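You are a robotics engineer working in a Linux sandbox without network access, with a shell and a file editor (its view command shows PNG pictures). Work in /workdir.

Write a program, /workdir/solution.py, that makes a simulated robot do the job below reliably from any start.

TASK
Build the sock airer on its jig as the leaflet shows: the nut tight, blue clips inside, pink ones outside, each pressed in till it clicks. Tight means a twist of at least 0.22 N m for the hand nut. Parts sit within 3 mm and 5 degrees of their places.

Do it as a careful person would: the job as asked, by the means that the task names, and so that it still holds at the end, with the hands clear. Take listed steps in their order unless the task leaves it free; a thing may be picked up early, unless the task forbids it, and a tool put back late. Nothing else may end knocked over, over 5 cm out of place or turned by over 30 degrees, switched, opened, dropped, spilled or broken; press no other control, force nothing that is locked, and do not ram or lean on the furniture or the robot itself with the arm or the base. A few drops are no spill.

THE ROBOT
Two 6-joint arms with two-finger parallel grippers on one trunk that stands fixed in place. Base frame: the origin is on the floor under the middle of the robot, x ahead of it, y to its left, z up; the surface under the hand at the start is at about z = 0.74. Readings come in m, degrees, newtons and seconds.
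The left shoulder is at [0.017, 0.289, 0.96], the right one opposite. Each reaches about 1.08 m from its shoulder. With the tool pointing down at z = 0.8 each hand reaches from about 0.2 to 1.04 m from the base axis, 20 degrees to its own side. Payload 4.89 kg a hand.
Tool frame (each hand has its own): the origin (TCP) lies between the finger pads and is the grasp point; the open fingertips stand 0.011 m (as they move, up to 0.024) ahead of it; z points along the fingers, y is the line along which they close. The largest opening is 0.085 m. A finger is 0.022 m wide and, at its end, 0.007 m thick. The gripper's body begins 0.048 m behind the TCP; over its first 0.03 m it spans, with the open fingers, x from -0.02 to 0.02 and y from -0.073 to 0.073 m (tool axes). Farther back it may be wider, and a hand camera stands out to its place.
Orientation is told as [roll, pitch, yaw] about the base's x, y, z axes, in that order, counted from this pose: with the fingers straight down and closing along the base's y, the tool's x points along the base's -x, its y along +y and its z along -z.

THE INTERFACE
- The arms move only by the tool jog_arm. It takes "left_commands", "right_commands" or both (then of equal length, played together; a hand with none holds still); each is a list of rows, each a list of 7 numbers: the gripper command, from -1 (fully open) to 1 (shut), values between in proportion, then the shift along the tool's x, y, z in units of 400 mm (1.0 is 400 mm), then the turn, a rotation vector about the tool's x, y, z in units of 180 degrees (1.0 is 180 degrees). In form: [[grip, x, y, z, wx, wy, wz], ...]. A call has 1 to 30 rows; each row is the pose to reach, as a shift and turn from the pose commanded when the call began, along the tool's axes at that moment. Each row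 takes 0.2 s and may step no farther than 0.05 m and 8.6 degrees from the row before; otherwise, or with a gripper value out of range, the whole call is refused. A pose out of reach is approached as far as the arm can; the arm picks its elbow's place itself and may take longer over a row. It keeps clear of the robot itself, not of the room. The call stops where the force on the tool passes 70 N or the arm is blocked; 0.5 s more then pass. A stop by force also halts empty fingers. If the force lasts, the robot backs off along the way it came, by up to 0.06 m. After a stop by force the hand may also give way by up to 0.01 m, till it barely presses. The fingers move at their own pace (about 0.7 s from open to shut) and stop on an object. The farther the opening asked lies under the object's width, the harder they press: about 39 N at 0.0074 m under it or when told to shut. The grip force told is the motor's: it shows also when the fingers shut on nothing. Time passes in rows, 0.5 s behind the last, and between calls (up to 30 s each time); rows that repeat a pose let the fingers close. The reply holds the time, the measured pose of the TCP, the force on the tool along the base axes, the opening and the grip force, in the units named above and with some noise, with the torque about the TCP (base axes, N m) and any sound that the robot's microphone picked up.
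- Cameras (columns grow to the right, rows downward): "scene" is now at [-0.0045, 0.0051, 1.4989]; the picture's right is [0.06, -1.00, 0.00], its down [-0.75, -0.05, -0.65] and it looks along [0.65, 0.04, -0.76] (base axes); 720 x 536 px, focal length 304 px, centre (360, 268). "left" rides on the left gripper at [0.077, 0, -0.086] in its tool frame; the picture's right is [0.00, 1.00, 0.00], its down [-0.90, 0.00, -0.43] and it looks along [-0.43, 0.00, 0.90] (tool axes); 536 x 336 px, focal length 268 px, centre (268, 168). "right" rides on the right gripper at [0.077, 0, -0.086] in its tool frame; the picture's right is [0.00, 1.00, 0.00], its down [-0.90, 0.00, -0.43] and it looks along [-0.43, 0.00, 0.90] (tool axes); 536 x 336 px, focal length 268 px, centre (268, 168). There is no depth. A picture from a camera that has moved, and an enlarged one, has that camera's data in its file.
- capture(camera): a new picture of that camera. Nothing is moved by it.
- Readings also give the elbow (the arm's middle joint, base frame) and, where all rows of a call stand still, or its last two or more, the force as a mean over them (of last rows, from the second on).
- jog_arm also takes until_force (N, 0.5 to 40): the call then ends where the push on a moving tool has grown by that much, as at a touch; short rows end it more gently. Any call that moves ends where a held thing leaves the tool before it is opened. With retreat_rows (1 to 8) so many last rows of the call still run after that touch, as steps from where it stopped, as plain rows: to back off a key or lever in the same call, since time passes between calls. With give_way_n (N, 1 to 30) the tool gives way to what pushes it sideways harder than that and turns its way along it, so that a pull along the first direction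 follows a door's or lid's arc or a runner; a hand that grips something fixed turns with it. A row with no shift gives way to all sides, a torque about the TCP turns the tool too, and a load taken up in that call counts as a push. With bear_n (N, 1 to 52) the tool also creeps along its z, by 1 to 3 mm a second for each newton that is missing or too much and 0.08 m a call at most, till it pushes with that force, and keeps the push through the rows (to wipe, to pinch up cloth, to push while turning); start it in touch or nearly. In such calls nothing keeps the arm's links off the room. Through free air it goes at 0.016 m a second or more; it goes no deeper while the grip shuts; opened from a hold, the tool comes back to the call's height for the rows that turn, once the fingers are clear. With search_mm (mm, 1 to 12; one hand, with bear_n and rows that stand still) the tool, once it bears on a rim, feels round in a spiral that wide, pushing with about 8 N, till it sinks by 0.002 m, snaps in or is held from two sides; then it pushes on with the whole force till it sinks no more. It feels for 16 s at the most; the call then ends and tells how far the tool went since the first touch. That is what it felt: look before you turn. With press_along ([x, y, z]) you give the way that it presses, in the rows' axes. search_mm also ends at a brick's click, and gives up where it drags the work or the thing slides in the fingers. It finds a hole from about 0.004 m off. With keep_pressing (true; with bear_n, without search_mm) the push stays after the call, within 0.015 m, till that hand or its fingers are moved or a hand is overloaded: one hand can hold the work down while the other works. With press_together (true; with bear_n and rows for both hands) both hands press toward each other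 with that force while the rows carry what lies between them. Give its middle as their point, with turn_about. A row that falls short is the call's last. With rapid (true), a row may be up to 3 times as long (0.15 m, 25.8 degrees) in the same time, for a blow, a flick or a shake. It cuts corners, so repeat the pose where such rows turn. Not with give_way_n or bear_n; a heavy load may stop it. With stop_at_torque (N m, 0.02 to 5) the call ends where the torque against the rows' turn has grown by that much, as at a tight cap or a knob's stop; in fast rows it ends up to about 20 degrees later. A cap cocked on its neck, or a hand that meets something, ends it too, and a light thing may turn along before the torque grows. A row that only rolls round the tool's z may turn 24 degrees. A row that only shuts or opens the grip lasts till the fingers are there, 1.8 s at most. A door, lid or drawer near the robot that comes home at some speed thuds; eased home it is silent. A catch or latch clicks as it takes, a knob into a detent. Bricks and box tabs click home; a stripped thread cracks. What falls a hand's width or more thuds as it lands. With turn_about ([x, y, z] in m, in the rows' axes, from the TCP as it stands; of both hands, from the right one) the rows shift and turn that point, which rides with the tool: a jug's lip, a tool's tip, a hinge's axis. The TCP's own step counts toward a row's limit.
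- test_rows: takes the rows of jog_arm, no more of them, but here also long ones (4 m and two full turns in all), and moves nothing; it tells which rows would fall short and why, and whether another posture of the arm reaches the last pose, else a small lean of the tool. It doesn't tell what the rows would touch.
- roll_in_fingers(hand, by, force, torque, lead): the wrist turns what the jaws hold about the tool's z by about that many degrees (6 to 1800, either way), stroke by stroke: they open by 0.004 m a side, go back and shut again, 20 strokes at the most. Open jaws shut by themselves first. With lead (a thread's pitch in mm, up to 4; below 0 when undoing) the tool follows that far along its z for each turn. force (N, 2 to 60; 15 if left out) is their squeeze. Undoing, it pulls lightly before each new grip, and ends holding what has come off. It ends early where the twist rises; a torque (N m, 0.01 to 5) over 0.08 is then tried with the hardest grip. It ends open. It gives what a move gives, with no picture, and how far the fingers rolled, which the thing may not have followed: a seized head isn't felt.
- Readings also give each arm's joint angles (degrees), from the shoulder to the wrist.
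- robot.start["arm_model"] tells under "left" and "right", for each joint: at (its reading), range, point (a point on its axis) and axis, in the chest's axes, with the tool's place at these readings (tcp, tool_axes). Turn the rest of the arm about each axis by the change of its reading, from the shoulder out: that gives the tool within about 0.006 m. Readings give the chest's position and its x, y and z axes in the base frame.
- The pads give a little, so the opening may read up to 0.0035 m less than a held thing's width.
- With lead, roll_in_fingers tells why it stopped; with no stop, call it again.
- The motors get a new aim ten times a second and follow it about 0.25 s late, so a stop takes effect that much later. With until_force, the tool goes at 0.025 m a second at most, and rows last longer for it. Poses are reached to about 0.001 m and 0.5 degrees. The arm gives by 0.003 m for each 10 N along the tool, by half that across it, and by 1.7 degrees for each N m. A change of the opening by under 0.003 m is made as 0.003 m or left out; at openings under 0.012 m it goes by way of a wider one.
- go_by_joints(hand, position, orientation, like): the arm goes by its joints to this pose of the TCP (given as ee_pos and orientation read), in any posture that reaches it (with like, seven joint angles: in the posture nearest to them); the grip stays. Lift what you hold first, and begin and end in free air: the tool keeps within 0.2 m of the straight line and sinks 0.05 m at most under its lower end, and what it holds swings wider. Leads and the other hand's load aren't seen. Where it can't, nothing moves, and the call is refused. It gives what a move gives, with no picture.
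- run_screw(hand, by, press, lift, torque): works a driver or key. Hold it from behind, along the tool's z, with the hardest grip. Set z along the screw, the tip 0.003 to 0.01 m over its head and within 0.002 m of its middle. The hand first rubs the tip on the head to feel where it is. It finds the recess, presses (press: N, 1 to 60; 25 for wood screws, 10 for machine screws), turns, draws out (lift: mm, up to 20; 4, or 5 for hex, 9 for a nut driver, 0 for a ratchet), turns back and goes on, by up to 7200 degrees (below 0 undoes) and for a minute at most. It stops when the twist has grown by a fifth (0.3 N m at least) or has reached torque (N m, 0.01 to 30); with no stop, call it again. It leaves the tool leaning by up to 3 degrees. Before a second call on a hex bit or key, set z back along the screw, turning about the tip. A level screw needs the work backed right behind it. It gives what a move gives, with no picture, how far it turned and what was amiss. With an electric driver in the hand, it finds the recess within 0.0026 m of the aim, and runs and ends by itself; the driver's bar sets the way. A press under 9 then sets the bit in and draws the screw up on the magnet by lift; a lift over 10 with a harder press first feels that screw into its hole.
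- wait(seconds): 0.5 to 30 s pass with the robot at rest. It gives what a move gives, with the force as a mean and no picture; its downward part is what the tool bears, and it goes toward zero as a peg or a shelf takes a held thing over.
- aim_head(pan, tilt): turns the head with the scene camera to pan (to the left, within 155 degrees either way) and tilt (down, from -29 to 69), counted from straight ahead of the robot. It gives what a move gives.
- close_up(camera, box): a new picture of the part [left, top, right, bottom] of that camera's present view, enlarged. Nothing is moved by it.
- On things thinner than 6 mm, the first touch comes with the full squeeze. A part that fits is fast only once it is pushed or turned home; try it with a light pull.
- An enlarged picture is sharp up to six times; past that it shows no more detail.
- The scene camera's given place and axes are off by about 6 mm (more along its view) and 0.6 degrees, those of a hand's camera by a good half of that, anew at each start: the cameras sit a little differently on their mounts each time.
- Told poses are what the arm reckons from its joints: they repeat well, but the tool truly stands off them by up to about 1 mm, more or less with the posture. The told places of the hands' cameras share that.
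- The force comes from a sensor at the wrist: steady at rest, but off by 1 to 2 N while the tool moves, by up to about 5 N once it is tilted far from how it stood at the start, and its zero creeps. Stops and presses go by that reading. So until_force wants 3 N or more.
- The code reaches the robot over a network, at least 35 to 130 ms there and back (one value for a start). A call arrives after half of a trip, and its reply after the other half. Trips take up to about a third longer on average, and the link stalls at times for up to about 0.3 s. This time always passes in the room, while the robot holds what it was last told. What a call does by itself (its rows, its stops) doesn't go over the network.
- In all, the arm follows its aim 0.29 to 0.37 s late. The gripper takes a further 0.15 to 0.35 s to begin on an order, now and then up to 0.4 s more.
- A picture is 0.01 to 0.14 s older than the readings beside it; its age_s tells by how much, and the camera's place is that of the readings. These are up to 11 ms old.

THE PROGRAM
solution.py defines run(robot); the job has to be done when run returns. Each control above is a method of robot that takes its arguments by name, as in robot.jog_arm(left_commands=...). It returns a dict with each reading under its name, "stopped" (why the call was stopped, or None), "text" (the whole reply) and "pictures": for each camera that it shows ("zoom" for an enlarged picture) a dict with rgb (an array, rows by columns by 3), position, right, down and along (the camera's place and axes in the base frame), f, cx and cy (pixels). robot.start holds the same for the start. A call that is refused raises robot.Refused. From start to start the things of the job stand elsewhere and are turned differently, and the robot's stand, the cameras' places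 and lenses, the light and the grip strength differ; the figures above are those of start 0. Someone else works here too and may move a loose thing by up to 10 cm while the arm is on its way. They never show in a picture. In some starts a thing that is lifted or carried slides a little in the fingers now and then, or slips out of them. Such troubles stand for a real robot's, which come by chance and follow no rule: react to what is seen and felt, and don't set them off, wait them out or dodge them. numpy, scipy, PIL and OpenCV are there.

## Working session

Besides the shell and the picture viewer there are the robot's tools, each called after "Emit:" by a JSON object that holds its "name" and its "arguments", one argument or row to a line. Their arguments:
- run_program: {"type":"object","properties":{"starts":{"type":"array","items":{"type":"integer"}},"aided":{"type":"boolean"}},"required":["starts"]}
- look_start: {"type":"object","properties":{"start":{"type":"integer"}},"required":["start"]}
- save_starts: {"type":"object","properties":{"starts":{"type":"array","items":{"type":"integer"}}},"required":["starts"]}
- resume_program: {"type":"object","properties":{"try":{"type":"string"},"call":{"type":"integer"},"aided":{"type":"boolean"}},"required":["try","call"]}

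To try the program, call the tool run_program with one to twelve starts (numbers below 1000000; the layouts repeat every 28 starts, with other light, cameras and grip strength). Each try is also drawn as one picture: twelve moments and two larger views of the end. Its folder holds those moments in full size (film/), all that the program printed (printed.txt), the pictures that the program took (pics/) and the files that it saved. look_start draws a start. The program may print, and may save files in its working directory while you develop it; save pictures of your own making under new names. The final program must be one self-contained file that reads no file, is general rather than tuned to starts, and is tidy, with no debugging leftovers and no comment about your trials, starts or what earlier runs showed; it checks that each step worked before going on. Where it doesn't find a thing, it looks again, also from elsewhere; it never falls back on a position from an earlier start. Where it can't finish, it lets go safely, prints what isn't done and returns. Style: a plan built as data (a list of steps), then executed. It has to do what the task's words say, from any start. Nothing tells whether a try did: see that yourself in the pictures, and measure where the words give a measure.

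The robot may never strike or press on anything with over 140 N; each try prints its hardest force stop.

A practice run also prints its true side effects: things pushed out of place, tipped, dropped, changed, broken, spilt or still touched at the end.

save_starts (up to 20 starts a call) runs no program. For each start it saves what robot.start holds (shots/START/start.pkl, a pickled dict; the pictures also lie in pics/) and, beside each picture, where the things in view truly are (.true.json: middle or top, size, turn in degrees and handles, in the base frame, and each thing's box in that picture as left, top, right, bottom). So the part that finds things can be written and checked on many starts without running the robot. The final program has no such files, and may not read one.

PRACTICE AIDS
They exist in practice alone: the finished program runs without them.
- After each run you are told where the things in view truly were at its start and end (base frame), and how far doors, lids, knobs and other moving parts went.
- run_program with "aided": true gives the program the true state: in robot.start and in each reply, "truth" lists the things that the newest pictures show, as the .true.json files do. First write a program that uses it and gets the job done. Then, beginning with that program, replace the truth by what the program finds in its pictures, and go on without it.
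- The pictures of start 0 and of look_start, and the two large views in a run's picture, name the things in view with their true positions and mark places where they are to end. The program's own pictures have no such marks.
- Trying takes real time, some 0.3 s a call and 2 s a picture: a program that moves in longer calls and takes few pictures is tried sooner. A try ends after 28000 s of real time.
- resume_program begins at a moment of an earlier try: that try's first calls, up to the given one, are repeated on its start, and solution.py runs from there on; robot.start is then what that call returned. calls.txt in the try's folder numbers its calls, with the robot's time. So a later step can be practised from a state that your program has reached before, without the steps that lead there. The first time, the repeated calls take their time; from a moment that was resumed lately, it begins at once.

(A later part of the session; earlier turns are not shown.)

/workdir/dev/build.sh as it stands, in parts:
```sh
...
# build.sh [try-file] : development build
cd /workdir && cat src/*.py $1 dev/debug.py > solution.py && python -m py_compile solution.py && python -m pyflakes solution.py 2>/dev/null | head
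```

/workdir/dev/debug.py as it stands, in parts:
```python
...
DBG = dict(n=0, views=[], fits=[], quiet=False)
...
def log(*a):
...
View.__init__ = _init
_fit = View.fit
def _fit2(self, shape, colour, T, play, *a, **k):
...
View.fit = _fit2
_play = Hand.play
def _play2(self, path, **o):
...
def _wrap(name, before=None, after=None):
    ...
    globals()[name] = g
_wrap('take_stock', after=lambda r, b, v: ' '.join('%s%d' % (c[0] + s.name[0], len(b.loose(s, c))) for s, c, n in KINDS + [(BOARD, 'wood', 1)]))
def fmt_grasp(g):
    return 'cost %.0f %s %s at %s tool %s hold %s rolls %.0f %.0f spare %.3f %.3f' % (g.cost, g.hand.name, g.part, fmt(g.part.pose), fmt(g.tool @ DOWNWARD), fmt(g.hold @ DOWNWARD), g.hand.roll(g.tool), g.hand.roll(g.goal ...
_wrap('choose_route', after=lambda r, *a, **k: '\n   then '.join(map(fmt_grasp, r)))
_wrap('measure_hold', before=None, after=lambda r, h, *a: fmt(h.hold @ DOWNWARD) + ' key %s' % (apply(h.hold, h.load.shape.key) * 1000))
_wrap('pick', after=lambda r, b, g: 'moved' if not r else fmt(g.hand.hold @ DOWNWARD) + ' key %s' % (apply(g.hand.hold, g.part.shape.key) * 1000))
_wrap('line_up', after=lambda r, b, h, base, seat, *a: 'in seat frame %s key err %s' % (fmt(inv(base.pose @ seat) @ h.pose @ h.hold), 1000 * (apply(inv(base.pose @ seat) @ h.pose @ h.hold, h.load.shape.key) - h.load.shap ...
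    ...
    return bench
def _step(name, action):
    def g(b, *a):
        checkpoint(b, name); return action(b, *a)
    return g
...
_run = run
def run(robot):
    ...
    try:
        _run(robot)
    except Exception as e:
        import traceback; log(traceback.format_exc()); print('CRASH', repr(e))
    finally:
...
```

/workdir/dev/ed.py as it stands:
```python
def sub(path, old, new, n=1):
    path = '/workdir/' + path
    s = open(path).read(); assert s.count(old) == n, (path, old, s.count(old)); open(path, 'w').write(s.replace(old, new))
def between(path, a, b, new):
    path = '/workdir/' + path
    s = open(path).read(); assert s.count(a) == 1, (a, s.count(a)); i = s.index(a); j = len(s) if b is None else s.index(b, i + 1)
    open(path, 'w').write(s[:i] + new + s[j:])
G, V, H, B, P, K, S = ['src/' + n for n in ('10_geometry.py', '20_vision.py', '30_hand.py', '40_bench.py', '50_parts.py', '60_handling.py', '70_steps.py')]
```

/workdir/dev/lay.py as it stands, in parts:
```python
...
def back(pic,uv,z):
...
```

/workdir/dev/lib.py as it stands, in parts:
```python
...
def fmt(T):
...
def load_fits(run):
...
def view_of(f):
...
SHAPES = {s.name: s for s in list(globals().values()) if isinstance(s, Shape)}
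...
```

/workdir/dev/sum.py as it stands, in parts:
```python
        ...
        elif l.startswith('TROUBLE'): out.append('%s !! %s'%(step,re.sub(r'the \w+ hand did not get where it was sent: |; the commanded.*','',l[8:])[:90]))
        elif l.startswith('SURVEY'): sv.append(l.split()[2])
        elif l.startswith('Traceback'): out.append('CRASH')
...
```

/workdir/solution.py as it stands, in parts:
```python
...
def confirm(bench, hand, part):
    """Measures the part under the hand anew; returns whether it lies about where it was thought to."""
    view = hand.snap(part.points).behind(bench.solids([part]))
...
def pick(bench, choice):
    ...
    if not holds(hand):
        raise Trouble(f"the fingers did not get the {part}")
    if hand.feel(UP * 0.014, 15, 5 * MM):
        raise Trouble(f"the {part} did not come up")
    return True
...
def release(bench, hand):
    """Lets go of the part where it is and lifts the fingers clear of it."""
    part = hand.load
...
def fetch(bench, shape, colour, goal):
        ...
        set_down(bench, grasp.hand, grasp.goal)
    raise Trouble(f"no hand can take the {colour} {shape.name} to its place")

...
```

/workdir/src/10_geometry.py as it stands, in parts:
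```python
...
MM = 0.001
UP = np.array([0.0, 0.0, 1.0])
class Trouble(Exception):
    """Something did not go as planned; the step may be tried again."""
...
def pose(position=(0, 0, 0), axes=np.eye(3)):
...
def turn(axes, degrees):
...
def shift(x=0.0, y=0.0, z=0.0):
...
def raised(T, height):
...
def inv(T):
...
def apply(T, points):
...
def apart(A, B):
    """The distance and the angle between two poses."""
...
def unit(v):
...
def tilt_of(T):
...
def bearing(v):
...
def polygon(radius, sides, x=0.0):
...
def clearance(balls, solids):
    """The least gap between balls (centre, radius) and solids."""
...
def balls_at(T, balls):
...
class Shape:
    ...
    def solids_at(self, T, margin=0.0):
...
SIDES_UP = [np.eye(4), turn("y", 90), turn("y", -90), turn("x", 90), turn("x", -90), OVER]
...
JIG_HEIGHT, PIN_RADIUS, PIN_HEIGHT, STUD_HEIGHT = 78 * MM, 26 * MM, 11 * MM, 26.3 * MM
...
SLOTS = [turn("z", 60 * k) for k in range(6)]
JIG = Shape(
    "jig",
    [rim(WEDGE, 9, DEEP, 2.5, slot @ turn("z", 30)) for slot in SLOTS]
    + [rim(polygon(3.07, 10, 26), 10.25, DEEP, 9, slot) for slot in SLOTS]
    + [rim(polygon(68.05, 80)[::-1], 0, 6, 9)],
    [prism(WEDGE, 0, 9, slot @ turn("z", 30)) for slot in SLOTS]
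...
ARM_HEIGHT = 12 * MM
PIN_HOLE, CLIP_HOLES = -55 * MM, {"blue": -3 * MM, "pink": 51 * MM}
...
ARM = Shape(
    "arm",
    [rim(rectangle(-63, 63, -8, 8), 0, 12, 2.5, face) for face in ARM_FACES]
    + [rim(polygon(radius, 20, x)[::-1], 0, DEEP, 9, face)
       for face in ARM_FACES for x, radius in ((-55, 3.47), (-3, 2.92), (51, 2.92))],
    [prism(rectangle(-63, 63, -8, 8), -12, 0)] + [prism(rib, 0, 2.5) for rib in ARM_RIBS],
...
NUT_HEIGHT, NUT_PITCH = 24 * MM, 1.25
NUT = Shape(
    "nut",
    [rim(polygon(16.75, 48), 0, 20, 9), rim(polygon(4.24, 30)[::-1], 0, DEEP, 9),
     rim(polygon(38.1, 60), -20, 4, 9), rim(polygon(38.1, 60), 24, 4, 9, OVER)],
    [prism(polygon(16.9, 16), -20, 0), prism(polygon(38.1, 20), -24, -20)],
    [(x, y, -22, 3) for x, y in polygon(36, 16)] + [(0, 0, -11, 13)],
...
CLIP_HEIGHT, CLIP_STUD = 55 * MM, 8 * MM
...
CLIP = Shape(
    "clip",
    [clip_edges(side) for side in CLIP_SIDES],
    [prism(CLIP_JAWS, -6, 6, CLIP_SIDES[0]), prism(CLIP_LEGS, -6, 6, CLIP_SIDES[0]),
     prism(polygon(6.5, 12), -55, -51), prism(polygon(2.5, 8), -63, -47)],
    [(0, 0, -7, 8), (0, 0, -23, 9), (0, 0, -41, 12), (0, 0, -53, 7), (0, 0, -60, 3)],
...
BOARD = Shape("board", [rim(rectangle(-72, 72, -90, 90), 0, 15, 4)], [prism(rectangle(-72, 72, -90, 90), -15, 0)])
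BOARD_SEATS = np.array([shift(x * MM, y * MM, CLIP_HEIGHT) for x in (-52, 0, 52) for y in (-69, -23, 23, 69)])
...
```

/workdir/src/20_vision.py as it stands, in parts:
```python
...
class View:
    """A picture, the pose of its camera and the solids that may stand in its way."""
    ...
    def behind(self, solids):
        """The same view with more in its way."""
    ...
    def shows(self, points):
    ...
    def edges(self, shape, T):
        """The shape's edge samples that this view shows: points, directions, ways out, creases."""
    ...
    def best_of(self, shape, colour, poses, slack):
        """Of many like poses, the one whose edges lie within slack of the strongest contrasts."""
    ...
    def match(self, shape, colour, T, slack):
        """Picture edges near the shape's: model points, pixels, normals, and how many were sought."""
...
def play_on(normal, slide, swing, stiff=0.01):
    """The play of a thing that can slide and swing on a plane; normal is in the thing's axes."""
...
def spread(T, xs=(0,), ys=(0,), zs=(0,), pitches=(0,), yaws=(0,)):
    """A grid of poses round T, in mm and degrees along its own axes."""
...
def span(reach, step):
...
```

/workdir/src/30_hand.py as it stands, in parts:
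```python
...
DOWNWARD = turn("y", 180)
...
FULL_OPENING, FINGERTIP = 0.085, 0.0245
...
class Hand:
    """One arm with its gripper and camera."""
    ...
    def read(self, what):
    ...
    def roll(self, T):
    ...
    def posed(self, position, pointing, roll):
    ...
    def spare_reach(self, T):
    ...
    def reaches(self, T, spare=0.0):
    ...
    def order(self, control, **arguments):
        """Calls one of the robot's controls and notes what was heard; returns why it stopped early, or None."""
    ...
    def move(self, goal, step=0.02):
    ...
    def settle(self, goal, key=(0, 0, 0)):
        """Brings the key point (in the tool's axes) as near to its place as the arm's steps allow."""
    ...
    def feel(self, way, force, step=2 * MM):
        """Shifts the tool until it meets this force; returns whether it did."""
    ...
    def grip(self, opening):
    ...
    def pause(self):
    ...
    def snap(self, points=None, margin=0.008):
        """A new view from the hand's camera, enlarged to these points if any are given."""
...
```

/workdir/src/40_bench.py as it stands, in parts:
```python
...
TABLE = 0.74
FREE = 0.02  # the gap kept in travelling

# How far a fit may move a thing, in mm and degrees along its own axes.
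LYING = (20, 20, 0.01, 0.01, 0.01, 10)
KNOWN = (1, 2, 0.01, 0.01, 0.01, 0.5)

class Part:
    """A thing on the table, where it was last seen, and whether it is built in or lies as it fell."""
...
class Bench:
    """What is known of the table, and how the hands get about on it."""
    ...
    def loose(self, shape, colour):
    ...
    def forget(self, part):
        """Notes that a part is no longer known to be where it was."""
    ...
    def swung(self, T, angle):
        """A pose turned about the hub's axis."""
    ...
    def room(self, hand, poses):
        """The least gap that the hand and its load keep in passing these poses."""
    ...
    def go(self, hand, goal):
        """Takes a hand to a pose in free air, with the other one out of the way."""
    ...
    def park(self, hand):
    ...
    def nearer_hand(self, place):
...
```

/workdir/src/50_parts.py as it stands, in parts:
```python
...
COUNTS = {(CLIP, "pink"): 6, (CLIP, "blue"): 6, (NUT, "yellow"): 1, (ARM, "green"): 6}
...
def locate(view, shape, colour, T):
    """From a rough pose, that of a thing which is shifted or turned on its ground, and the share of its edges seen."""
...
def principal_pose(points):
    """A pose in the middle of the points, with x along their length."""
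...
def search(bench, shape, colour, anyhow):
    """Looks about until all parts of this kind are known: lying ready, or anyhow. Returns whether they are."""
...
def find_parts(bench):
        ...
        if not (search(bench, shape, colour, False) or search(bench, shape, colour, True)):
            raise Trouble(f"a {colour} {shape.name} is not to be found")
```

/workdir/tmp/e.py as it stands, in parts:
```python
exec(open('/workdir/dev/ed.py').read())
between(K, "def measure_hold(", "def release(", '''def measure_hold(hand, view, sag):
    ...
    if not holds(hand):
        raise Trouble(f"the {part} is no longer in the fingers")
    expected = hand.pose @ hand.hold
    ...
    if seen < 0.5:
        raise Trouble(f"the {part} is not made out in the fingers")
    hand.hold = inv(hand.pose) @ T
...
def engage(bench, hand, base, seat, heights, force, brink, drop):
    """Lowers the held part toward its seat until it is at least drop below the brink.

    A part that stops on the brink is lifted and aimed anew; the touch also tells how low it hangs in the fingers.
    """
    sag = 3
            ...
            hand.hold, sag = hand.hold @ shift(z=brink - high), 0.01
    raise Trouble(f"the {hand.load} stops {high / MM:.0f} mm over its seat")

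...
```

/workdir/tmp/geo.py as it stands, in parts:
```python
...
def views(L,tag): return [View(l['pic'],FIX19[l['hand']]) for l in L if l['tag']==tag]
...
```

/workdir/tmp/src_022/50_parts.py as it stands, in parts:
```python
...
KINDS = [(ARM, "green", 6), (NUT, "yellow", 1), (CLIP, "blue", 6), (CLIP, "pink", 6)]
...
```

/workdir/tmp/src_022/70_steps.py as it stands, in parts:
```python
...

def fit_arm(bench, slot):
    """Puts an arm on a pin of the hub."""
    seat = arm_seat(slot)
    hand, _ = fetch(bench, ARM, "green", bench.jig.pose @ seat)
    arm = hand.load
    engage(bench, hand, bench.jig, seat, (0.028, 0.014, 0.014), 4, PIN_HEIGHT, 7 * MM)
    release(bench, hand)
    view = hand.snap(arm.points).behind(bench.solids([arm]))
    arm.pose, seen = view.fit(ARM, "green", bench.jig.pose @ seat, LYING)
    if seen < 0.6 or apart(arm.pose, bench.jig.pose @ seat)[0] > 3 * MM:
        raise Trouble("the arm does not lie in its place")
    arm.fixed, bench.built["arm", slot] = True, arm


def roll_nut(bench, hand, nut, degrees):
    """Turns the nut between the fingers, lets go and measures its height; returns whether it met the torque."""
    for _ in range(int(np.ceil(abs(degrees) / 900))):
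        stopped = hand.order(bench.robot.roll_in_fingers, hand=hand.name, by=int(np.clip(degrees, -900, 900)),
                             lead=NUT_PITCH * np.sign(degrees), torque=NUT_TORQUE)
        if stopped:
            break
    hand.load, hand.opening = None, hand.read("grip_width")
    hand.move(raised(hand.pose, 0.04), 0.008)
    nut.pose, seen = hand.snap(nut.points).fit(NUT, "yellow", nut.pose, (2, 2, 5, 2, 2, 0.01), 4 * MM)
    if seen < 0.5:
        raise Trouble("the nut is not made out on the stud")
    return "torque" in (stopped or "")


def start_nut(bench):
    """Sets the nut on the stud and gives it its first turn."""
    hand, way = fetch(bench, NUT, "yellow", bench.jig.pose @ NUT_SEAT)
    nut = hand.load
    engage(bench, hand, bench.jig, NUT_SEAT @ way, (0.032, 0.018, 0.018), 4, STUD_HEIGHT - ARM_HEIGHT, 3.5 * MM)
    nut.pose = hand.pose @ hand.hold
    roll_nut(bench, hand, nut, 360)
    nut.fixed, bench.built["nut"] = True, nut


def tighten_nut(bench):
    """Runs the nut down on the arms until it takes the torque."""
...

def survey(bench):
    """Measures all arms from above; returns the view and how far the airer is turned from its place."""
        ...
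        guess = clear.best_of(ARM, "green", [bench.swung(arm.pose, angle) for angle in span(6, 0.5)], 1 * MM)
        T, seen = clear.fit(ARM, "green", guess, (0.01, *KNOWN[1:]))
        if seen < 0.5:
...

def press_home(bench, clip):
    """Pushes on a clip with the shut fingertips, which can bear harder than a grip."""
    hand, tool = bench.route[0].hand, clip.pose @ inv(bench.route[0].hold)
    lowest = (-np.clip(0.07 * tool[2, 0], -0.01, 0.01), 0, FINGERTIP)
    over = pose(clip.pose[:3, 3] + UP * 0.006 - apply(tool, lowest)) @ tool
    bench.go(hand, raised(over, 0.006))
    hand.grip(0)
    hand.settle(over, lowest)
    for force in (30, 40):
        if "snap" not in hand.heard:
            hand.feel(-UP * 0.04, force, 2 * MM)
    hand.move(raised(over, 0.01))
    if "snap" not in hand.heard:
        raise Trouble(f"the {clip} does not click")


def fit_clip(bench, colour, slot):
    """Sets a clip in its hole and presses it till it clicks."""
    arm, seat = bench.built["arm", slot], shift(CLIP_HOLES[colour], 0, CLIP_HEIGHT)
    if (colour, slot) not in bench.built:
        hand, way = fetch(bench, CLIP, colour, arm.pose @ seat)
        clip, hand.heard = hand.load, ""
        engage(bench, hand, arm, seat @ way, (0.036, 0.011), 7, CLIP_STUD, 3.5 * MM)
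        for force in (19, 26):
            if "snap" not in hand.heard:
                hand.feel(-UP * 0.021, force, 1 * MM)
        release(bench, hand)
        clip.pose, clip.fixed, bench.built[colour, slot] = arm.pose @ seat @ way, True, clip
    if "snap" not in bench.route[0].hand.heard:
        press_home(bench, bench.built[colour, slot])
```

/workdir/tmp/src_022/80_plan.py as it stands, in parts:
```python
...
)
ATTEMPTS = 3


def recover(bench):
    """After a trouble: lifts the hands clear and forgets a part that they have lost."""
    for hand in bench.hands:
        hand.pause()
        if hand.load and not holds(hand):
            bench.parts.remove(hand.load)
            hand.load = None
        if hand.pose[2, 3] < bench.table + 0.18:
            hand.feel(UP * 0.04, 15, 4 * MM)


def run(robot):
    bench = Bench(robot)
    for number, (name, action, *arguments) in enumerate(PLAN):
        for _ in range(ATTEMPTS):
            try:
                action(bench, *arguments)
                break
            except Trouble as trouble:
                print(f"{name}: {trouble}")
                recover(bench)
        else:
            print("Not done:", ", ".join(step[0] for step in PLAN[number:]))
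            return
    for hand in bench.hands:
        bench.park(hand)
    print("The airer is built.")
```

View /workdir/tmp/a.png

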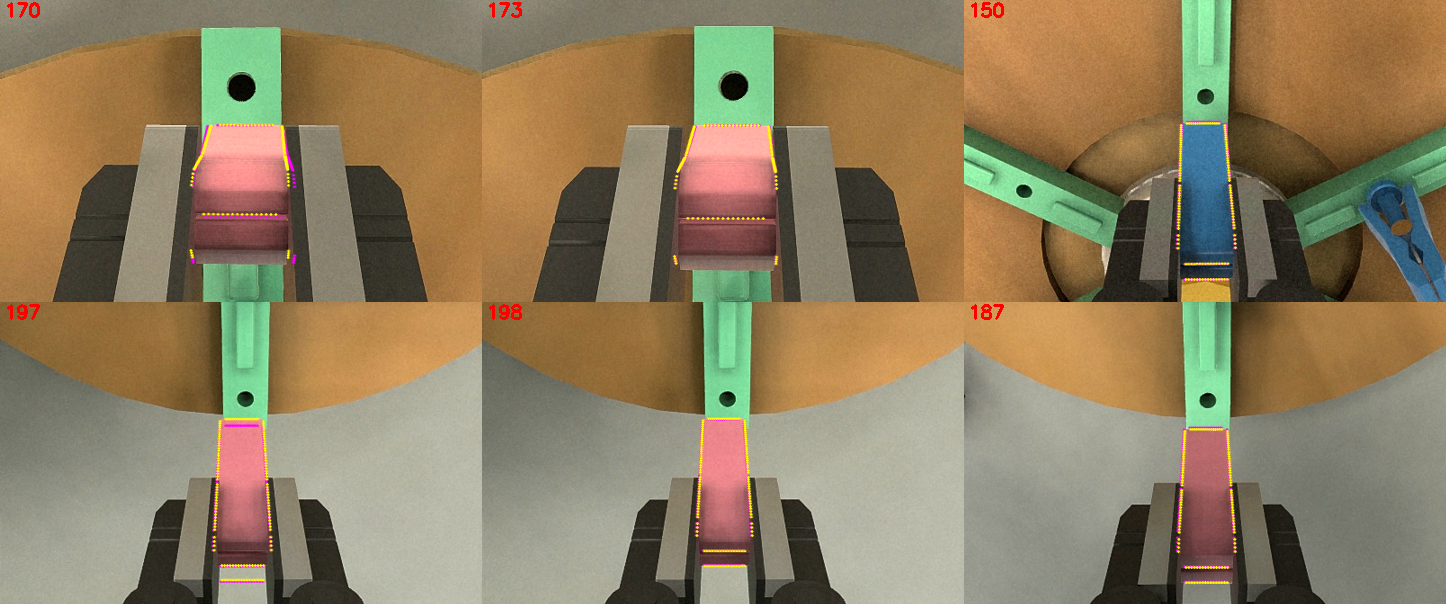

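```bash
cd /workdir && cat > src/60_handling.py <<'EOF'
# ---------------------------------------------------------------- choosing grasps

SLACK = 12 * MM  # how much wider than a part the fingers open
RISE = 34 * MM   # how far over a part or a seat the hand stops to look
DETOUR = 35      # the cost of laying a part down on the way; a degree of lean costs 1

# A way to take a part and, once chosen, where to; it is final if the part is built in from it.
Grasp = namedtuple("Grasp", "cost part hand tool hold width final goal", defaults=[None])


def cost_of(grasp):
    return grasp.cost if grasp else np.inf


def holds_on(shape, T, final):
    """Ways to hold a part that lies at T: their cost, its width and the tool's pose in the part's axes.

    To be built in, a part is held from above, across its y and not by an end.
    """
    sides = [side for side in SIDES_UP[:1 if final else None] if tilt_of(T @ side) < 50]
    for side, yaw in itertools.product(sides, range(0, 360, min(shape.symmetry, 180 if final else 90))):
        axes = side @ turn("z", yaw)
        length, width, height = shape.handle[np.abs(axes[:3, :3]).argmax(0)]
        floor = shift(z=-shape.handle[2] / 2) @ axes @ shift(z=max(2 * MM - height / 2, height / 2 - 21 * MM))
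        grips = [x for x in shape.grips if width < 0.04 and abs(x) < (0.03 if final else length / 2 + 3 * MM)]
        for (rank, x), lean in itertools.product(enumerate(grips), span(shape.lean if final else 54, 6)):
            over = 6 * np.cos(np.radians(lean)) + 11 * abs(np.sin(np.radians(lean)))
            G = floor @ shift(x, 0, over * MM) @ turn("y", lean) @ DOWNWARD @ shift(z=6 * MM - FINGERTIP)
            key_unseen, grazing = shape.key[0] * G[0, 0] < 0, max(0, -lean - 18)
            yield 3 * rank + final * (15 * key_unseen + 3 * grazing), width, G


def strain(hand, T):
    """What a tool's pose costs in lean and stretch; it is infinite where the hand cannot work."""
    if T[2, 2] > -0.55 or not hand.reaches(T, 0.006) or not hand.reaches(raised(T, RISE), 0.004):
        return np.inf
    lean = 180 - tilt_of(T)
    return lean / 2 + max(0, lean - 45) + 150 * max(0, 0.06 - hand.spare_reach(T))


def squeeze(bench, hand, T, opening, solids):
    """What the narrowness of the way down to a tool's pose costs; it is infinite where the hand does not pass."""
    body = hand.body(T, opening)
    gap = bench.gap(np.vstack([body + (0, 0, height, 0) for height in np.arange(4 * MM, 0.1, 0.012)]), solids)
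    return 10 * max(0, 5 - gap / MM) if gap > 1.5 * MM else np.inf


def grasps(bench, part, T, final):
    """All ways in which a hand could take the part if it lay at T."""
    solids, found = bench.solids([part]), []
    for (cost, width, G), hand in itertools.product(holds_on(part.shape, T, final), bench.hands):
        cost += strain(hand, T @ G) + 10 * apart(hand.pose, T)[0]
        if cost < np.inf:
            found.append(Grasp(cost + squeeze(bench, hand, T @ G, width + SLACK, solids), part, hand, T @ G, inv(G), width, final))
    return [grasp for grasp in found if grasp.cost < np.inf]


def best_grasp(bench, candidates, goal):
    """Of grasps on one part, the best for putting it at the goal, or None."""
    options, best = [], None
    for grasp in candidates:
        for yaw in range(0, 360, grasp.part.shape.symmetry):
            end = goal @ turn("z", yaw)
            hand, T = grasp.hand, end @ inv(grasp.hold)
            effort = strain(hand, T) + 0.01 * abs(hand.roll(grasp.tool) - hand.roll(T))
            options.append(grasp._replace(cost=grasp.cost + effort, goal=end))
    solids = bench.solids([grasp.part for grasp in candidates[:1]])
    for grasp in sorted(options, key=cost_of):
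        if grasp.cost >= cost_of(best):
            break
        narrow = squeeze(bench, grasp.hand, grasp.goal @ inv(grasp.hold), grasp.width + SLACK, solids)
        best = min(best, grasp._replace(cost=grasp.cost + narrow), key=cost_of)
    return best


def vacant(bench, part, poses):
    """The first dozen of these poses at which the part would lie on known ground, clear of all else."""
    outline, solids, jig = cv2.convexHull(np.float32(bench.ground)), bench.solids([part]), JIG.solids_at(bench.jig.pose)
    return list(itertools.islice((T for T in poses if cv2.pointPolygonTest(outline, T[:2, 3], True) > 0
                                  and clearance(balls_at(T, part.shape.balls), jig) > 0.05
                                  and clearance(balls_at(T, part.shape.balls), solids) > 0.02), 12))


def remoteness(place):
    """How far a place is from where both hands work best."""
    return np.hypot(place[0] - 0.5, place[1])


def table_places(bench, part, sides):
    """Poses at which the part can rest on the table with one of these sides up."""
    spots = sorted(itertools.product(np.arange(0.4, 0.9, 0.04), span(0.6, 0.04)), key=remoteness)
    rests = [shift(z=bench.table - apply(side, part.shape.edges[:, :3])[:, 2].min()) @ side for side in sides]
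    return [T for rest in rests for T in vacant(
        bench, part, (shift(*spot) @ turn("z", yaw) @ rest for spot in spots for yaw in range(0, 360, 90)))]


def ready_places(bench, part):
    """Poses at which the part can wait the right way up: on the table or, for a clip, in the board."""
    if part.shape is not CLIP:
        return table_places(bench, part, SIDES_UP[:1])
    return [T for board in bench.loose(BOARD, "wood") for T in board.pose @ BOARD_SEATS
            if clearance(balls_at(T, CLIP.balls), bench.solids([part, board])) > 0.005]


def choose_grasp(bench, parts, goal):
    """The first grasp on the cheapest way of one of these parts to the goal, or None.

    The way is direct, or has a stop the right way up; a fallen part may need a stop on another side before that.
    """
    best = None
    for part in parts:
        if cost_of(best) > 15:
            best = min(best, best_grasp(bench, grasps(bench, part, part.pose, True), goal), key=cost_of)
    for part in parts:
        firsts = grasps(bench, part, part.pose, False) if cost_of(best) > DETOUR + 25 else []
        for place in ready_places(bench, part) if firsts else ():
            first = best_grasp(bench, firsts, place)
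            second = first and best_grasp(bench, grasps(bench, part, place, True), goal)
            if second:
                best = min(best, first._replace(cost=first.cost + DETOUR + second.cost), key=cost_of)
        for sides in (SIDES_UP[1:3], SIDES_UP[3:]) if part.fallen and part.shape is not NUT else ():
            best = best or min((best_grasp(bench, firsts, place) for place in table_places(bench, part, sides)),
                               key=cost_of, default=None)
    return best


# ---------------------------------------------------------------- handling

def holds(hand):
    return hand.width > 0.006


def confirm(bench, hand, part):
    """Measures the part under the hand anew; returns whether it lies about where it was thought to."""
    view = hand.snap(part.points).behind(bench.solids([part]))
    T, seen = locate(view, part.shape, part.colour, part.pose)
    distance, angle = apart(T, part.pose)
    if seen > 0.6 and distance < 0.006 and angle < 12:
        part.pose = T
        return True
    bench.forget(part)
    return False


def pick(bench, grasp):
    """Takes a part as chosen, unless a last look shows that it has been moved."""
    part, hand, bench.grasp = grasp.part, grasp.hand, grasp
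    hand.grip(grasp.width + SLACK)
    bench.go(hand, raised(grasp.tool, RISE))
    if not confirm(bench, hand, part):
        return
    hand.settle(raised(part.pose @ inv(grasp.hold), RISE), (0, 0, FINGERTIP))
    if hand.feel(-UP * RISE, 5, 3 * MM):
        hand.move(raised(hand.pose, 1 * MM))
    if hand.pose[2, 3] - grasp.tool[2, 3] < 3.5 * MM:
        hand.grip(0)
    if abs(hand.width - grasp.width) > 3.5 * MM:
        hand.grip(grasp.width + SLACK)
        hand.move(raised(hand.pose, RISE), 0.008)
        bench.forget(part)
        raise Trouble(f"the fingers did not get the {part}")
    offset = apply(inv(hand.pose), part.pose[:3, 3]) - grasp.hold[:3, 3]
    hand.load, hand.hold = part, pose(offset * (1, 0, 1)) @ grasp.hold
    if hand.feel(UP * 0.016, 15, 5 * MM):
        raise Trouble(f"the {part} did not come up")


def measure_hold(hand, view):
    """Measures how the part lies in the fingers: as it was thought to, a little slid, or far off."""
    part, expected = hand.load, hand.load_pose
    if not holds(hand):
        raise Trouble(f"the {part} is no longer in the fingers")
    if part.shape is CLIP:
        colour, enough, play = None, 0.6, np.array((0.5, 0.5, 0.1, 0.3, 1, 0.1))
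    else:
        colour, enough, play = part.colour, 0.72, play_on(hand.hold[1, :3], 3, 2, 0.4)

    def slid(pitch, xs, zs):
        pads = hand.pose @ shift(z=FINGERTIP - 0.008)
        return view.best_of(part.shape, colour, spread(pads, xs, zs=zs, pitches=pitch + span(8, 2)) @ inv(pads) @ expected, 0.6 * MM)

    T, seen = fit([view], part.shape, colour, expected, play, 1.8 * MM)
    others = [fit([view], part.shape, colour, slid(0, span(5, 1), np.arange(-2, 9, 0.5)), play + (0, 0, 3, 0, 0, 0), 1.8 * MM, expected)]
    if max(seen, others[0][1]) < enough + 0.05:
        others += [fit([view], part.shape, colour, slid(pitch, span(16, 1), span(10, 1)), play + 1, 1.8 * MM)
                   for pitch in span(32, 16)]
    T, seen = max([(T, seen + 0.07)] + others, key=lambda found: found[1])
    if seen < enough:
        raise Trouble(f"the {part} is not made out in the fingers")
    hand.hold = inv(hand.pose) @ T


def past_load(bench, hand, view, T, base):
    """The view with the hand's load, at the tool's pose T, and all that stands on the base in its way."""
    return view.behind(bench.solids([base, bench.jig], 1.5 * MM) + hand.load.shape.solids_at(T @ hand.hold, 1.5 * MM))


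def lookout(bench, hand, base, over, marks):
    """The free pose nearest to the one over a seat from which the camera sees a good share of these marks."""
    axes = unit(over[:3, :2].T * (1, 1, 0))
    steps = sorted(itertools.product(np.arange(-0.08, 0.03, 0.02), span(0.04, 0.02)), key=np.linalg.norm)
    poses = [T for T in (pose(step @ axes) @ over for step in steps) if hand.reaches(T) and bench.room(hand, [T]) > 0.006]
    shown = [past_load(bench, hand, hand.outlook(T), T, base).shows(marks).sum() for T in poses]
    return next((T for T, count in zip(poses, shown) if count >= 0.6 * max(shown)), over)


def line_up(bench, hand, base, seat, height):
    """Looks at the held part and at its seat on the base, and brings it to this height over the seat."""
    part, over = hand.load, raised(base.pose @ seat @ inv(hand.hold), RISE)
    rims = apply(base.pose, base.shape.edges[base.shape.edges[:, 8] > 0.5, :3])
    marks = rims[np.linalg.norm(rims - apply(base.pose @ seat, part.shape.key), axis=1) < (0.03 if base.shape is ARM else 0.08)]
    outlook = lookout(bench, hand, base, over, marks)
    bench.go(hand, outlook)
    view = hand.snap(np.vstack([marks, apply(hand.load_pose, part.shape.points)]), 0.006)
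    measure_hold(hand, view)
    view, guess = past_load(bench, hand, view, hand.pose, base), base.pose
    if base.shape is ARM:
        guess = view.best_of(ARM, base.colour, [bench.swung(guess, angle) for angle in span(4, 0.25)], 0.5 * MM)
    T, seen = fit([view], base.shape, base.colour, guess, KNOWN)
    if seen > 0.5:
        base.pose = T
    seated = base.pose @ seat @ inv(hand.hold)
    if apart(hand.pose, raised(seated, RISE))[0] > 0.012:
        bench.go(hand, raised(seated, RISE))
    hand.settle(raised(seated, height), apply(hand.hold, part.shape.key))


def engage(bench, hand, base, seat, force, brink, drop):
    """Lowers the held part toward its seat until it is at least drop below the brink.

    A part that stops on the brink is lifted and aimed anew; the touch also tells how low a clip hangs in the fingers.
    """
    for aside in ((0, 0), (0, 0), (1.2, 0), (-1.2, 0), (0, 0.8), (0, -0.8), (2.4, 0), (-2.4, 0)):
        line_up(bench, hand, base, seat @ shift(*np.multiply(aside, MM)), brink + 4 * MM)
        touched = hand.feel(-UP * (brink + 0.018), force, 0.8 * MM)
        high = hand.load_pose[2, 3] - (base.pose @ seat)[2, 3]
        if touched and holds(hand) and high < brink - drop:
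            return
        hand.move(raised(hand.pose, RISE - high), 0.008)
        if touched and hand.load.shape is CLIP:
            hand.hold = hand.hold @ shift(z=brink - high)
    raise Trouble(f"the {hand.load} stops {high / MM:.0f} mm over its seat")


def release(hand):
    """Lets go of the part where it is and lifts the fingers clear of it."""
    hand.load.pose = hand.load_pose
    hand.grip(hand.width + SLACK)
    hand.load = None
    hand.move(raised(hand.pose, RISE), 0.008)


def set_down(bench, hand, goal):
    """Puts the held part on the table, or a clip into the board."""
    part = hand.load
    part.fallen = tilt_of(goal) > 1
    if part.shape is CLIP and not part.fallen:
        board, = bench.loose(BOARD, "wood")
        engage(bench, hand, board, inv(board.pose) @ goal, 4, CLIP_STUD, 3.5 * MM)
    else:
        bench.go(hand, raised(goal @ inv(hand.hold), RISE))
        measure_hold(hand, hand.snap(apply(hand.load_pose, part.shape.points)))
        hand.settle(raised(goal @ inv(hand.hold), 0.008))
        hand.feel(-UP * 0.016, 4, 1 * MM)
    release(hand)
    part.pose = goal
    confirm(bench, hand, part)


def put_aside(bench, hand):
    """Frees the hand: neatly if that can be done, else by lowering the part, as it hangs, to the bare table."""
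    part = hand.load
    held = [bench.grasp._replace(hold=hand.hold)]
    neat = min((best_grasp(bench, held, place) for place in ready_places(bench, part)), key=cost_of, default=None)
    if neat:
        with contextlib.suppress(Trouble):
            set_down(bench, hand, neat.goal)
    if hand.load and holds(hand):
        places = table_places(bench, part, [pose(axes=hand.load_pose[:3, :3])])
        rough = min((best_grasp(bench, held, raised(place, RISE)) for place in places), key=cost_of, default=None)
        if rough:
            bench.go(hand, rough.goal @ inv(rough.hold))
        hand.feel(-UP * (hand.pose[2, 3] - bench.table), 4)
        release(hand)
        bench.forget(part)


def fingertip_on(point, axes):
    """The pose with these axes at which the shut fingers' lowest point is at this point, and that lowest point."""
    lowest = (-np.clip(0.07 * axes[2, 0], -0.01, 0.01), 0, FINGERTIP)
    return pose(point - axes[:3, :3] @ lowest, axes[:3, :3]), lowest


def drag(bench, part):
    """Drags a part that cannot be taken where it lies to a freer place, under the shut fingertips, if that can be done."""
    solids, balls, touches = bench.solids([part]), balls_at(part.pose, part.shape.balls), []
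    for hand, ball, heading, lean in itertools.product(bench.hands, balls, range(0, 360, 30), span(45, 15)):
        T, _ = fingertip_on(ball[:3] + UP * ball[3], turn("ZY", (heading, lean)) @ DOWNWARD)
        if strain(hand, T) < np.inf and ball[2] < bench.table + 0.015:
            touches.append((strain(hand, T) + squeeze(bench, hand, T, 0, solids) + 100 * apart(T, part.pose)[0], hand, T))
    touches = sorted((touch for touch in touches if touch[0] < np.inf), key=lambda touch: touch[0])
    goals = [shift(*step) @ part.pose for radius in (0.05, 0.09) for step in polygon(radius, 12)]
    for goal in vacant(bench, part, sorted(goals, key=lambda T: remoteness(T[:3, 3]) + 2 * apart(T, part.pose)[0])):
        way = [pose((goal - part.pose)[:3, 3] * k) for k in np.linspace(0, 1, 12)]
        if clearance(np.vstack([balls_at(step, balls) for step in way]), solids) < min(0, clearance(balls, solids)):
            continue
        for _, hand, T in touches[:40]:
            if all(strain(hand, step @ T) + squeeze(bench, hand, step @ T, 0, solids) < np.inf for step in way):
                hand.grip(0)
                bench.go(hand, raised(T, 0.015))
                if hand.feel(-UP * 0.026, 4, 1 * MM):
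                    hand.play([step @ raised(hand.pose, -3 * MM) for step in way], until_force=20)
                hand.move(raised(hand.pose, RISE), 0.008)
                part.pose = goal
                bench.forget(part)
                return True
    return False


def fetch(bench, shape, colour, goal):
    """Takes a loose part, a fallen one first, so that it can be put at the goal; returns the hand and the goal's turn."""
    for _ in range(8):
        search(bench, shape, colour, anyhow=True)
        parts = sorted(bench.loose(shape, colour), key=lambda part: apart(part.pose, goal)[0])
        if not parts:
            raise Trouble(f"a {colour} {shape.name} is not to be found")
        grasp = choose_grasp(bench, [part for part in parts if part.fallen], goal) or choose_grasp(bench, parts, goal)
        if grasp:
            pick(bench, grasp)
            if grasp.hand.load and grasp.final:
                return grasp.hand, inv(goal) @ grasp.goal
            if grasp.hand.load:
                set_down(bench, grasp.hand, grasp.goal)
        elif not any(drag(bench, part) for part in parts):
            break
    raise Trouble(f"no hand can take the {colour} {shape.name} to its place")


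EOF
python - <<'EOF'
exec(open('/workdir/dev/ed.py').read())
between(S, 'def fit_arm(', 'def survey(', '''def fit_arm(bench, slot):
    """Puts an arm on a pin of the hub."""
    seat = arm_seat(slot)
    hand, _ = fetch(bench, ARM, "green", bench.jig.pose @ seat)
    arm = hand.load
    engage(bench, hand, bench.jig, seat, 4, PIN_HEIGHT, 7 * MM)
    release(hand)
    view = hand.snap(arm.points).behind(bench.solids([arm]))
    arm.pose, seen = fit([view], ARM, "green", bench.jig.pose @ seat, play_on(UP, 20, 10))
    if seen < 0.6 or apart(arm.pose, bench.jig.pose @ seat)[0] > 3 * MM:
        bench.forget(arm)
        raise Trouble("the arm does not lie in its place")
    arm.fixed, bench.built["arm", slot] = True, arm


def roll_nut(bench, hand, degrees):
    """Turns the nut between the fingers, lets go and measures its height; returns whether it met the torque."""
    nut, hand.load = bench.built["nut"], None
    for _ in range(int(np.ceil(abs(degrees) / 900))):
        stopped = hand.order(bench.robot.roll_in_fingers, hand=hand.name, by=int(np.clip(degrees, -900, 900)),
                             lead=NUT_PITCH * np.sign(degrees), torque=NUT_TORQUE if degrees > 0 else 2 * NUT_TORQUE)
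        if stopped:
            break
    hand.opening = hand.width
    hand.grip(NUT.width + SLACK)
    hand.move(raised(hand.pose, 0.04), 0.008)
    T, seen = fit([hand.snap(nut.points)], NUT, "yellow", nut.pose, (2, 2, 5, 2, 2, 0.01), 4 * MM)
    if seen < 0.5:
        raise Trouble("the nut is not made out on the stud")
    nut.pose = T
    return "torque" in (stopped or "")


def start_nut(bench):
    """Sets the nut on the stud and gives it its first turn."""
    if "nut" not in bench.built:
        hand, way = fetch(bench, NUT, "yellow", bench.jig.pose @ NUT_SEAT)
        nut = hand.load
        engage(bench, hand, bench.jig, NUT_SEAT @ way, 4, STUD_HEIGHT - ARM_HEIGHT, 3.5 * MM)
        nut.pose, nut.fixed, bench.built["nut"] = hand.load_pose, True, nut
        roll_nut(bench, hand, 360)


def turn_nut(bench, degrees):
    """Takes the nut on the stud anew and turns it; returns whether it met the torque."""
    knob = bench.built["nut"].pose[2, 3] - NUT.handle[2]
    place = np.r_[bench.jig.pose[:2, 3], knob + FINGERTIP + 3 * MM]
    hand = bench.nearer_hand(place)
    over = hand.posed(place + UP * 0.025, -UP, 0)
    hand.grip(NUT.width + SLACK)
    bench.go(hand, over)
    hand.settle(over)
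    hand.feel(-UP * 0.025, 5, 3 * MM)
    return roll_nut(bench, hand, degrees)


def tighten_nut(bench):
    """Runs the nut down on the arms until it takes the torque; one that sticks on the way is turned back."""
    tight = turn_nut(bench, 4500)
    high = bench.built["nut"].pose[2, 3] - (bench.jig.pose @ NUT_SEAT)[2, 3]
    if tight and high > 2 * MM:
        turn_nut(bench, -360)
    if not tight or high > 2 * MM:
        raise Trouble(f"the nut is {'stuck' if tight else 'loose'}, {high / MM:.0f} mm over the arms")


''')
sub(S, 'T, seen = clear.fit(ARM,', 'T, seen = fit([clear], ARM,')
between(S, 'def press_home(', None, '''def press_home(bench, clip):
    """Pushes on a clip with the shut fingertips, which can bear harder than a grip."""
    hand = bench.grasp.hand
    over, lowest = fingertip_on(clip.pose[:3, 3] + UP * 0.006, clip.pose @ inv(bench.grasp.hold))
    bench.go(hand, raised(over, 0.006))
    hand.grip(0)
    hand.settle(over, lowest)
    for force in (30, 40):
        if "snap" not in hand.heard:
            hand.feel(-UP * 0.04, force, 2 * MM)
    hand.move(raised(over, 0.01))
    if "snap" not in hand.heard:
        raise Trouble(f"the {clip} does not click")


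def caught(hand):
    """Whether something keeps the held part from moving sideways."""
    before = hand.pose
    touched = hand.feel(before[:3, 1] * 0.006, 4, 0.5 * MM)
    hand.move(before)
    return touched


def fit_clip(bench, colour, slot):
    """Sets a clip in its hole and presses it till it clicks."""
    arm, seat = bench.built["arm", slot], shift(CLIP_HOLES[colour], 0, CLIP_HEIGHT)
    if (colour, slot) not in bench.built:
        hand, way = fetch(bench, CLIP, colour, arm.pose @ seat)
        clip, hand.heard = hand.load, ""
        engage(bench, hand, arm, seat @ way, 7, CLIP_STUD, 3.5 * MM)
        for force in (19, 26):
            if "snap" not in hand.heard:
                hand.feel(-UP * 0.021, force, 1 * MM)
        if "snap" not in hand.heard and not caught(hand):
            raise Trouble(f"the {clip} is not in its hole")
        release(hand)
        clip.pose, clip.fixed, bench.built[colour, slot] = arm.pose @ seat @ way, True, clip
    if "snap" not in bench.grasp.hand.heard:
        press_home(bench, bench.built[colour, slot])


''')
between(B, '# How far a fit may move', 'class Part', '''KNOWN = (1, 2, 0.01, 0.01, 0.01, 0.5)  # the play of a thing that has been measured before


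''')
sub(B, 'FREE = 0.02  # the gap kept in travelling\n\n', 'FREE = 0.02  # the gap kept in travelling\n')
between('src/80_plan.py', 'def recover(', None, '''def recover(bench):
    """After a trouble: notes a part that a hand has lost, and puts aside one that it still holds."""
    for hand in bench.hands:
        hand.pause()
        if hand.load and holds(hand):
            put_aside(bench, hand)
        if hand.load:
            hand.load.pose = (hand.load.pose + hand.load_pose) / 2
            bench.forget(hand.load)
            hand.load = None


def attempt(bench, name, action, *arguments):
    """Tries a step once; returns whether it worked."""
    try:
        action(bench, *arguments)
    except Trouble as trouble:
        print(f"{name}: {trouble}")
        return False
    return True


def clear_hands(bench):
    for hand in bench.hands:
        bench.park(hand)


def run(robot):
    bench = Bench(robot)
    for number, step in enumerate(PLAN):
        for _ in range(ATTEMPTS):
            if attempt(bench, *step):
                break
            any(attempt(bench, "free the hands", recover) for _ in range(ATTEMPTS))
        else:
            attempt(bench, "clear the hands", clear_hands)
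            print("Not done:", ", ".join(step[0] for step in PLAN[number:]))
            return
    clear_hands(bench)
    print("The airer is built.")
''')
sub('src/80_plan.py', 'ATTEMPTS = 3', 'ATTEMPTS = 4')

D='dev/debug.py'
between(D, '_fit = View.fit', '_play = Hand.play', '''_fit = fit
def fit(views, shape, colour, T, play, *a, **k):
    R, seen = _fit(views, shape, colour, T, play, *a, **k)
    if len(views) > 1: return R, seen
    _record(views[0], shape, colour, T, play, a, k, R, seen)
    return R, seen
def _record(self, shape, colour, T, play, a, k, R, seen):
    DBG['n'] += 1
    pts = self.edges(shape, R)[0]
    log('  fit', DBG['n'], shape.name, colour, fmt(R), 'seen %.2f of %d' % (seen, len(pts)), 'f %.0f' % self.f)
    if not any(v is self.picture for v in DBG['views']): DBG['views'].append(self.picture)
    DBG['fits'].append(dict(n=DBG['n'], picture=self.picture, grey=self.grey, camera=self.camera, blockers=self.blockers, shape=shape.name, colour=colour, T=T, play=play, a=a, k=k, R=R, seen=seen))
_make_out = make_out
def make_out(views, shape, colour, lump):
    R, seen = _make_out(views, shape, colour, lump)
    log('MAKE_OUT', shape.name, len(lump), fmt(principal_pose(lump)), '->', fmt(R), 'seen %.2f' % seen)
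    for v in views: _record(v, shape, colour, R, None, (), {}, R, seen)
    near(R[:3, 3])
    return R, seen
def near(p):
    for t in DBG.get('truth') or []:
        if np.linalg.norm(np.subtract(t['centre'], p)) < 0.045: log('   TRUTH', t['name'], t['centre'], t['yaw'], 'tilt', t.get('tilt'), t['foot_top_z'])
''')
sub(D, "for s, c, n in KINDS + [(BOARD, 'wood', 1)]", "for s, c in [*COUNTS, (BOARD, 'wood')]")
between(D, "_wrap('choose_route'", "_wrap('measure_hold'", '''_wrap('choose_grasp', after=lambda r, *a, **k: r and fmt_grasp(r) + ('' if r.final else ' STAGED ' + fmt(r.goal)))
_wrap('drag', before=lambda b, p: fmt(p.pose), after=lambda r, b, p: '%s %s' % (r, fmt(p.pose)))
_wrap('put_aside', before=lambda b, h: str(h.load))
_wrap('press_home', before=lambda b, c: str(c))
_wrap('examine', before=lambda b, s, c, p: '%s %s' % (c, p * 1000))
_wrap('carve', after=lambda r, *a: len(r))
_wrap('lookout', after=lambda r, b, h, base, over, m: 1000 * apply(inv(over), r[:3, 3]))
''')
sub(D, "'moved' if not r else", "'moved' if not g.hand.load else")
sub(D, '''        _run(robot)
''', '''        _run(robot)
        final_truth(robot)
''')
sub(D, '''def _step(name, action):
    def g(b, *a):
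''', '''def final_truth(robot):
    b = DBG.get('bench')
    if not (b and DBG.get('truth') and b.home is not None): return
    robot.capture(camera='scene')
    rows = []
    for t in DBG['truth']:
        p = apply(inv(b.home), t['centre']); k = int(np.round(bearing(p) / 60)) % 6
        q = apply(inv(SLOTS[k]), p) * 1000; yaw = (t['yaw'] - bearing((b.home @ SLOTS[k])[:3, 0]) + 90) % 180 - 90
        rows.append((t['name'], round(q[0] / 20), k, '%s%d(%.0f %.1f %.0f y%.0f t%s)' % (t['name'][-4:].strip(), k, *q, yaw, t.get('tilt', 0))))
    log('FINAL', ' '.join(r[-1] for r in sorted(rows)))
def _step(name, action):
    def g(b, *a):
        DBG['bench'] = b
''')
sub('dev/sum.py', "        elif l.startswith('SURVEY')", """        elif l.startswith(('DRAG ->','PUT_ASIDE','PRESS_HOME')): out.append('%s %s'%(step,l[:14]))
        elif l.startswith('MAKE_OUT'): out.append('%s found %s'%(step,l.split('->')[1]))
        elif 'STAGED' in l: out.append('%s staged'%step)
        elif l.startswith('SURVEY')""")
EOF
dev/build.sh; cat > tmp/t.py <<'EOF'
exec(open('/workdir/dev/lib.py').read())
import time
class Hd:
    width=.012
    load_pose=property(lambda s:s.pose@s.hold)
_f=fit; log=[]
def fit(*a):
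    r=_f(*a); log.append('%.2f'%r[1]); return r
for run in ('022_start2','022_start8','022_start7'):
    F=load_fits(run); ck=pickle.load(open(f'runs/{run}/checkpoints.pkl','rb'))
    import re
    L=open(f'runs/{run}/log.txt').read().split('\n'); new=False
    for l in L:
        m=re.match(r'    t\S+ [lr] \d+  (\[.*?\]) (\[.*?\])',l)
        if m: P=pose(eval(m[1]))@turn('xyz',eval(m[2]))@DOWNWARD
        if l.startswith('PICK -> ['): new=True
        if l.startswith('  fit') and new:
            new=False; f=F[int(l.split()[1])]
            if len(f['a'])<2: continue
            h=Hd(); h.pose=P; h.hold=h0=inv(P)@f['T']; h.load=Part(SHAPES[f['shape']],f['colour'],None); log.clear(); t=time.time()
            measure_hold(h,view_of(f))
            print(run[-2:],f['n'],f['shape'],' '.join(log),fmt(inv(h0)@h.hold),'key',(1000*(apply(inv(h0)@h.hold,h.load.shape.key)-h.load.shape.key)).round(1),'%.1fs'%(time.time()-t))
EOF
python tmp/t.py | grep -v "arm 0.9. 0.9. \|arm 1.00"
```

```text
t2 75 arm 0.89 0.89 [-0.5 -0.3 0.2 | -0.00 -0.24 -0.10] key [-0.4 -0.2 -0. ] 0.1s
t2 85 arm 0.87 0.87 [-0.2 -0.2 0.4 | -0.00 0.16 0.35] key [-0.2 -0.5  0.6] 0.2s
t2 118 nut 0.91 0.91 [0.1 -0.2 0.1 | 0.02 0.27 -0.00] key [ 0.  -0.2  0.1] 0.1s
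t2 140 clip 0.74 0.72 [0.4 0.3 0.0 | 0.04 -0.04 -0.00] key [0.5 0.3 0. ] 0.2s
t2 145 clip 0.83 0.81 [0.4 0.3 0.0 | -0.42 0.73 0.00] key [-0.4 -0.2  0. ] 0.2s
t2 150 clip 0.91 0.94 [0.0 0.2 -0.0 | -0.39 -0.51 0.01] key [ 0.6 -0.2 -0. ] 0.2s
t2 155 clip 0.86 0.86 [0.3 0.2 -0.0 | -0.44 0.15 0.00] key [ 0.2 -0.3 -0. ] 0.2s
t2 160 clip 0.94 0.97 [0.1 0.3 -0.0 | -0.58 -0.13 0.01] key [ 0.3 -0.4 -0. ] 0.2s
t2 165 clip 0.79 0.78 [0.3 0.3 0.0 | -0.67 1.36 -0.00] key [-1.2 -0.4  0. ] 0.2s
t2 170 clip 0.81 0.93 [-0.3 0.5 -5.9 | -0.89 -0.27 -0.03] key [ 0.  -0.5 -5.9] 0.2s
t2 178 clip 0.88 0.82 [0.7 0.2 0.0 | 0.01 0.11 -0.00] key [0.5 0.2 0. ] 0.2s
t2 183 clip 0.89 0.83 [0.6 0.3 0.0 | -0.01 0.27 -0.00] key [0.3 0.3 0. ] 0.2s
t2 188 clip 0.93 0.94 [0.4 0.3 -0.0 | -0.59 0.10 0.01] key [ 0.3 -0.4 -0. ] 0.2s
t2 193 clip 0.84 0.85 [0.7 0.3 0.0 | -0.27 1.24 -0.00] key [-0.6  0.   0. ] 0.2s
t2 198 clip 0.76 0.77 [1.0 0.3 0.1 | -0.57 2.55 -0.01] key [-1.8 -0.3  0.1] 0.2s
t8 72 arm 0.85 0.83 [-2.6 0.1 -0.4 | -0.02 -9.07 0.16] key [ 0.  -0.  -8.9] 0.2s
t8 112 arm 0.88 0.88 [-0.3 0.2 1.4 | 0.00 -0.49 -0.02] key [-0.2  0.2  0.9] 0.1s
t8 131 nut 0.83 0.83 [-0.6 0.2 0.7 | -0.07 0.65 -0.00] key [-0.8  0.1  0.7] 0.1s
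t8 153 clip 0.75 0.73 [0.2 0.2 -0.0 | -0.05 0.24 0.00] key [-0.1  0.2 -0. ] 0.2s
t8 158 clip 0.79 0.79 [0.4 0.2 -0.0 | -0.18 -0.11 -0.00] key [ 0.6  0.1 -0. ] 0.2s
t8 165 clip 0.66 0.76 [0.8 -0.2 -3.3 | 0.32 0.28 0.00] key [ 0.5  0.1 -3.3] 0.2s
t8 170 clip 0.95 0.95 [0.3 0.2 -0.0 | -0.08 0.11 0.00] key [ 0.2  0.1 -0. ] 0.1s
t8 175 clip 0.91 0.91 [0.6 0.2 -0.0 | -0.19 0.64 0.00] key [-0.1  0.  -0. ] 0.2s
t8 182 clip 0.83 0.81 [0.6 -0.1 -0.0 | 0.02 0.15 0.00] key [ 0.5 -0.1 -0. ] 0.2s
t8 187 clip 0.78 0.91 [1.2 0.2 -1.1 | -0.07 0.34 0.00] key [ 0.8  0.1 -1.1] 0.2s
t8 192 clip 0.91 0.91 [1.2 0.1 0.0 | -0.38 0.35 0.00] key [ 0.8 -0.3  0. ] 0.2s
t8 197 clip 0.67 0.89 [0.7 0.2 -5.9 | -0.10 0.20 0.00] key [ 0.5  0.1 -5.9] 0.2s
t8 202 clip 0.95 0.95 [0.7 0.2 -0.0 | -0.22 -0.10 0.01] key [ 0.8 -0.  -0. ] 0.1s
t8 207 clip 0.82 0.82 [0.6 0.1 -0.0 | -0.31 -0.01 0.01] key [ 0.6 -0.3  0. ] 0.2s
t8 212 clip 0.92 0.91 [-0.6 -0.2 -0.0 | 0.33 -0.18 0.00] key [-0.4  0.2 -0. ] 0.2s
t7 71 arm 0.40 0.55 0.91 0.91 0.63 0.46 0.28 [-3.5 -0.1 -2.2 | 0.32 -29.47 -0.64] key [  9.6   0.5 -27.7] 1.8s
```

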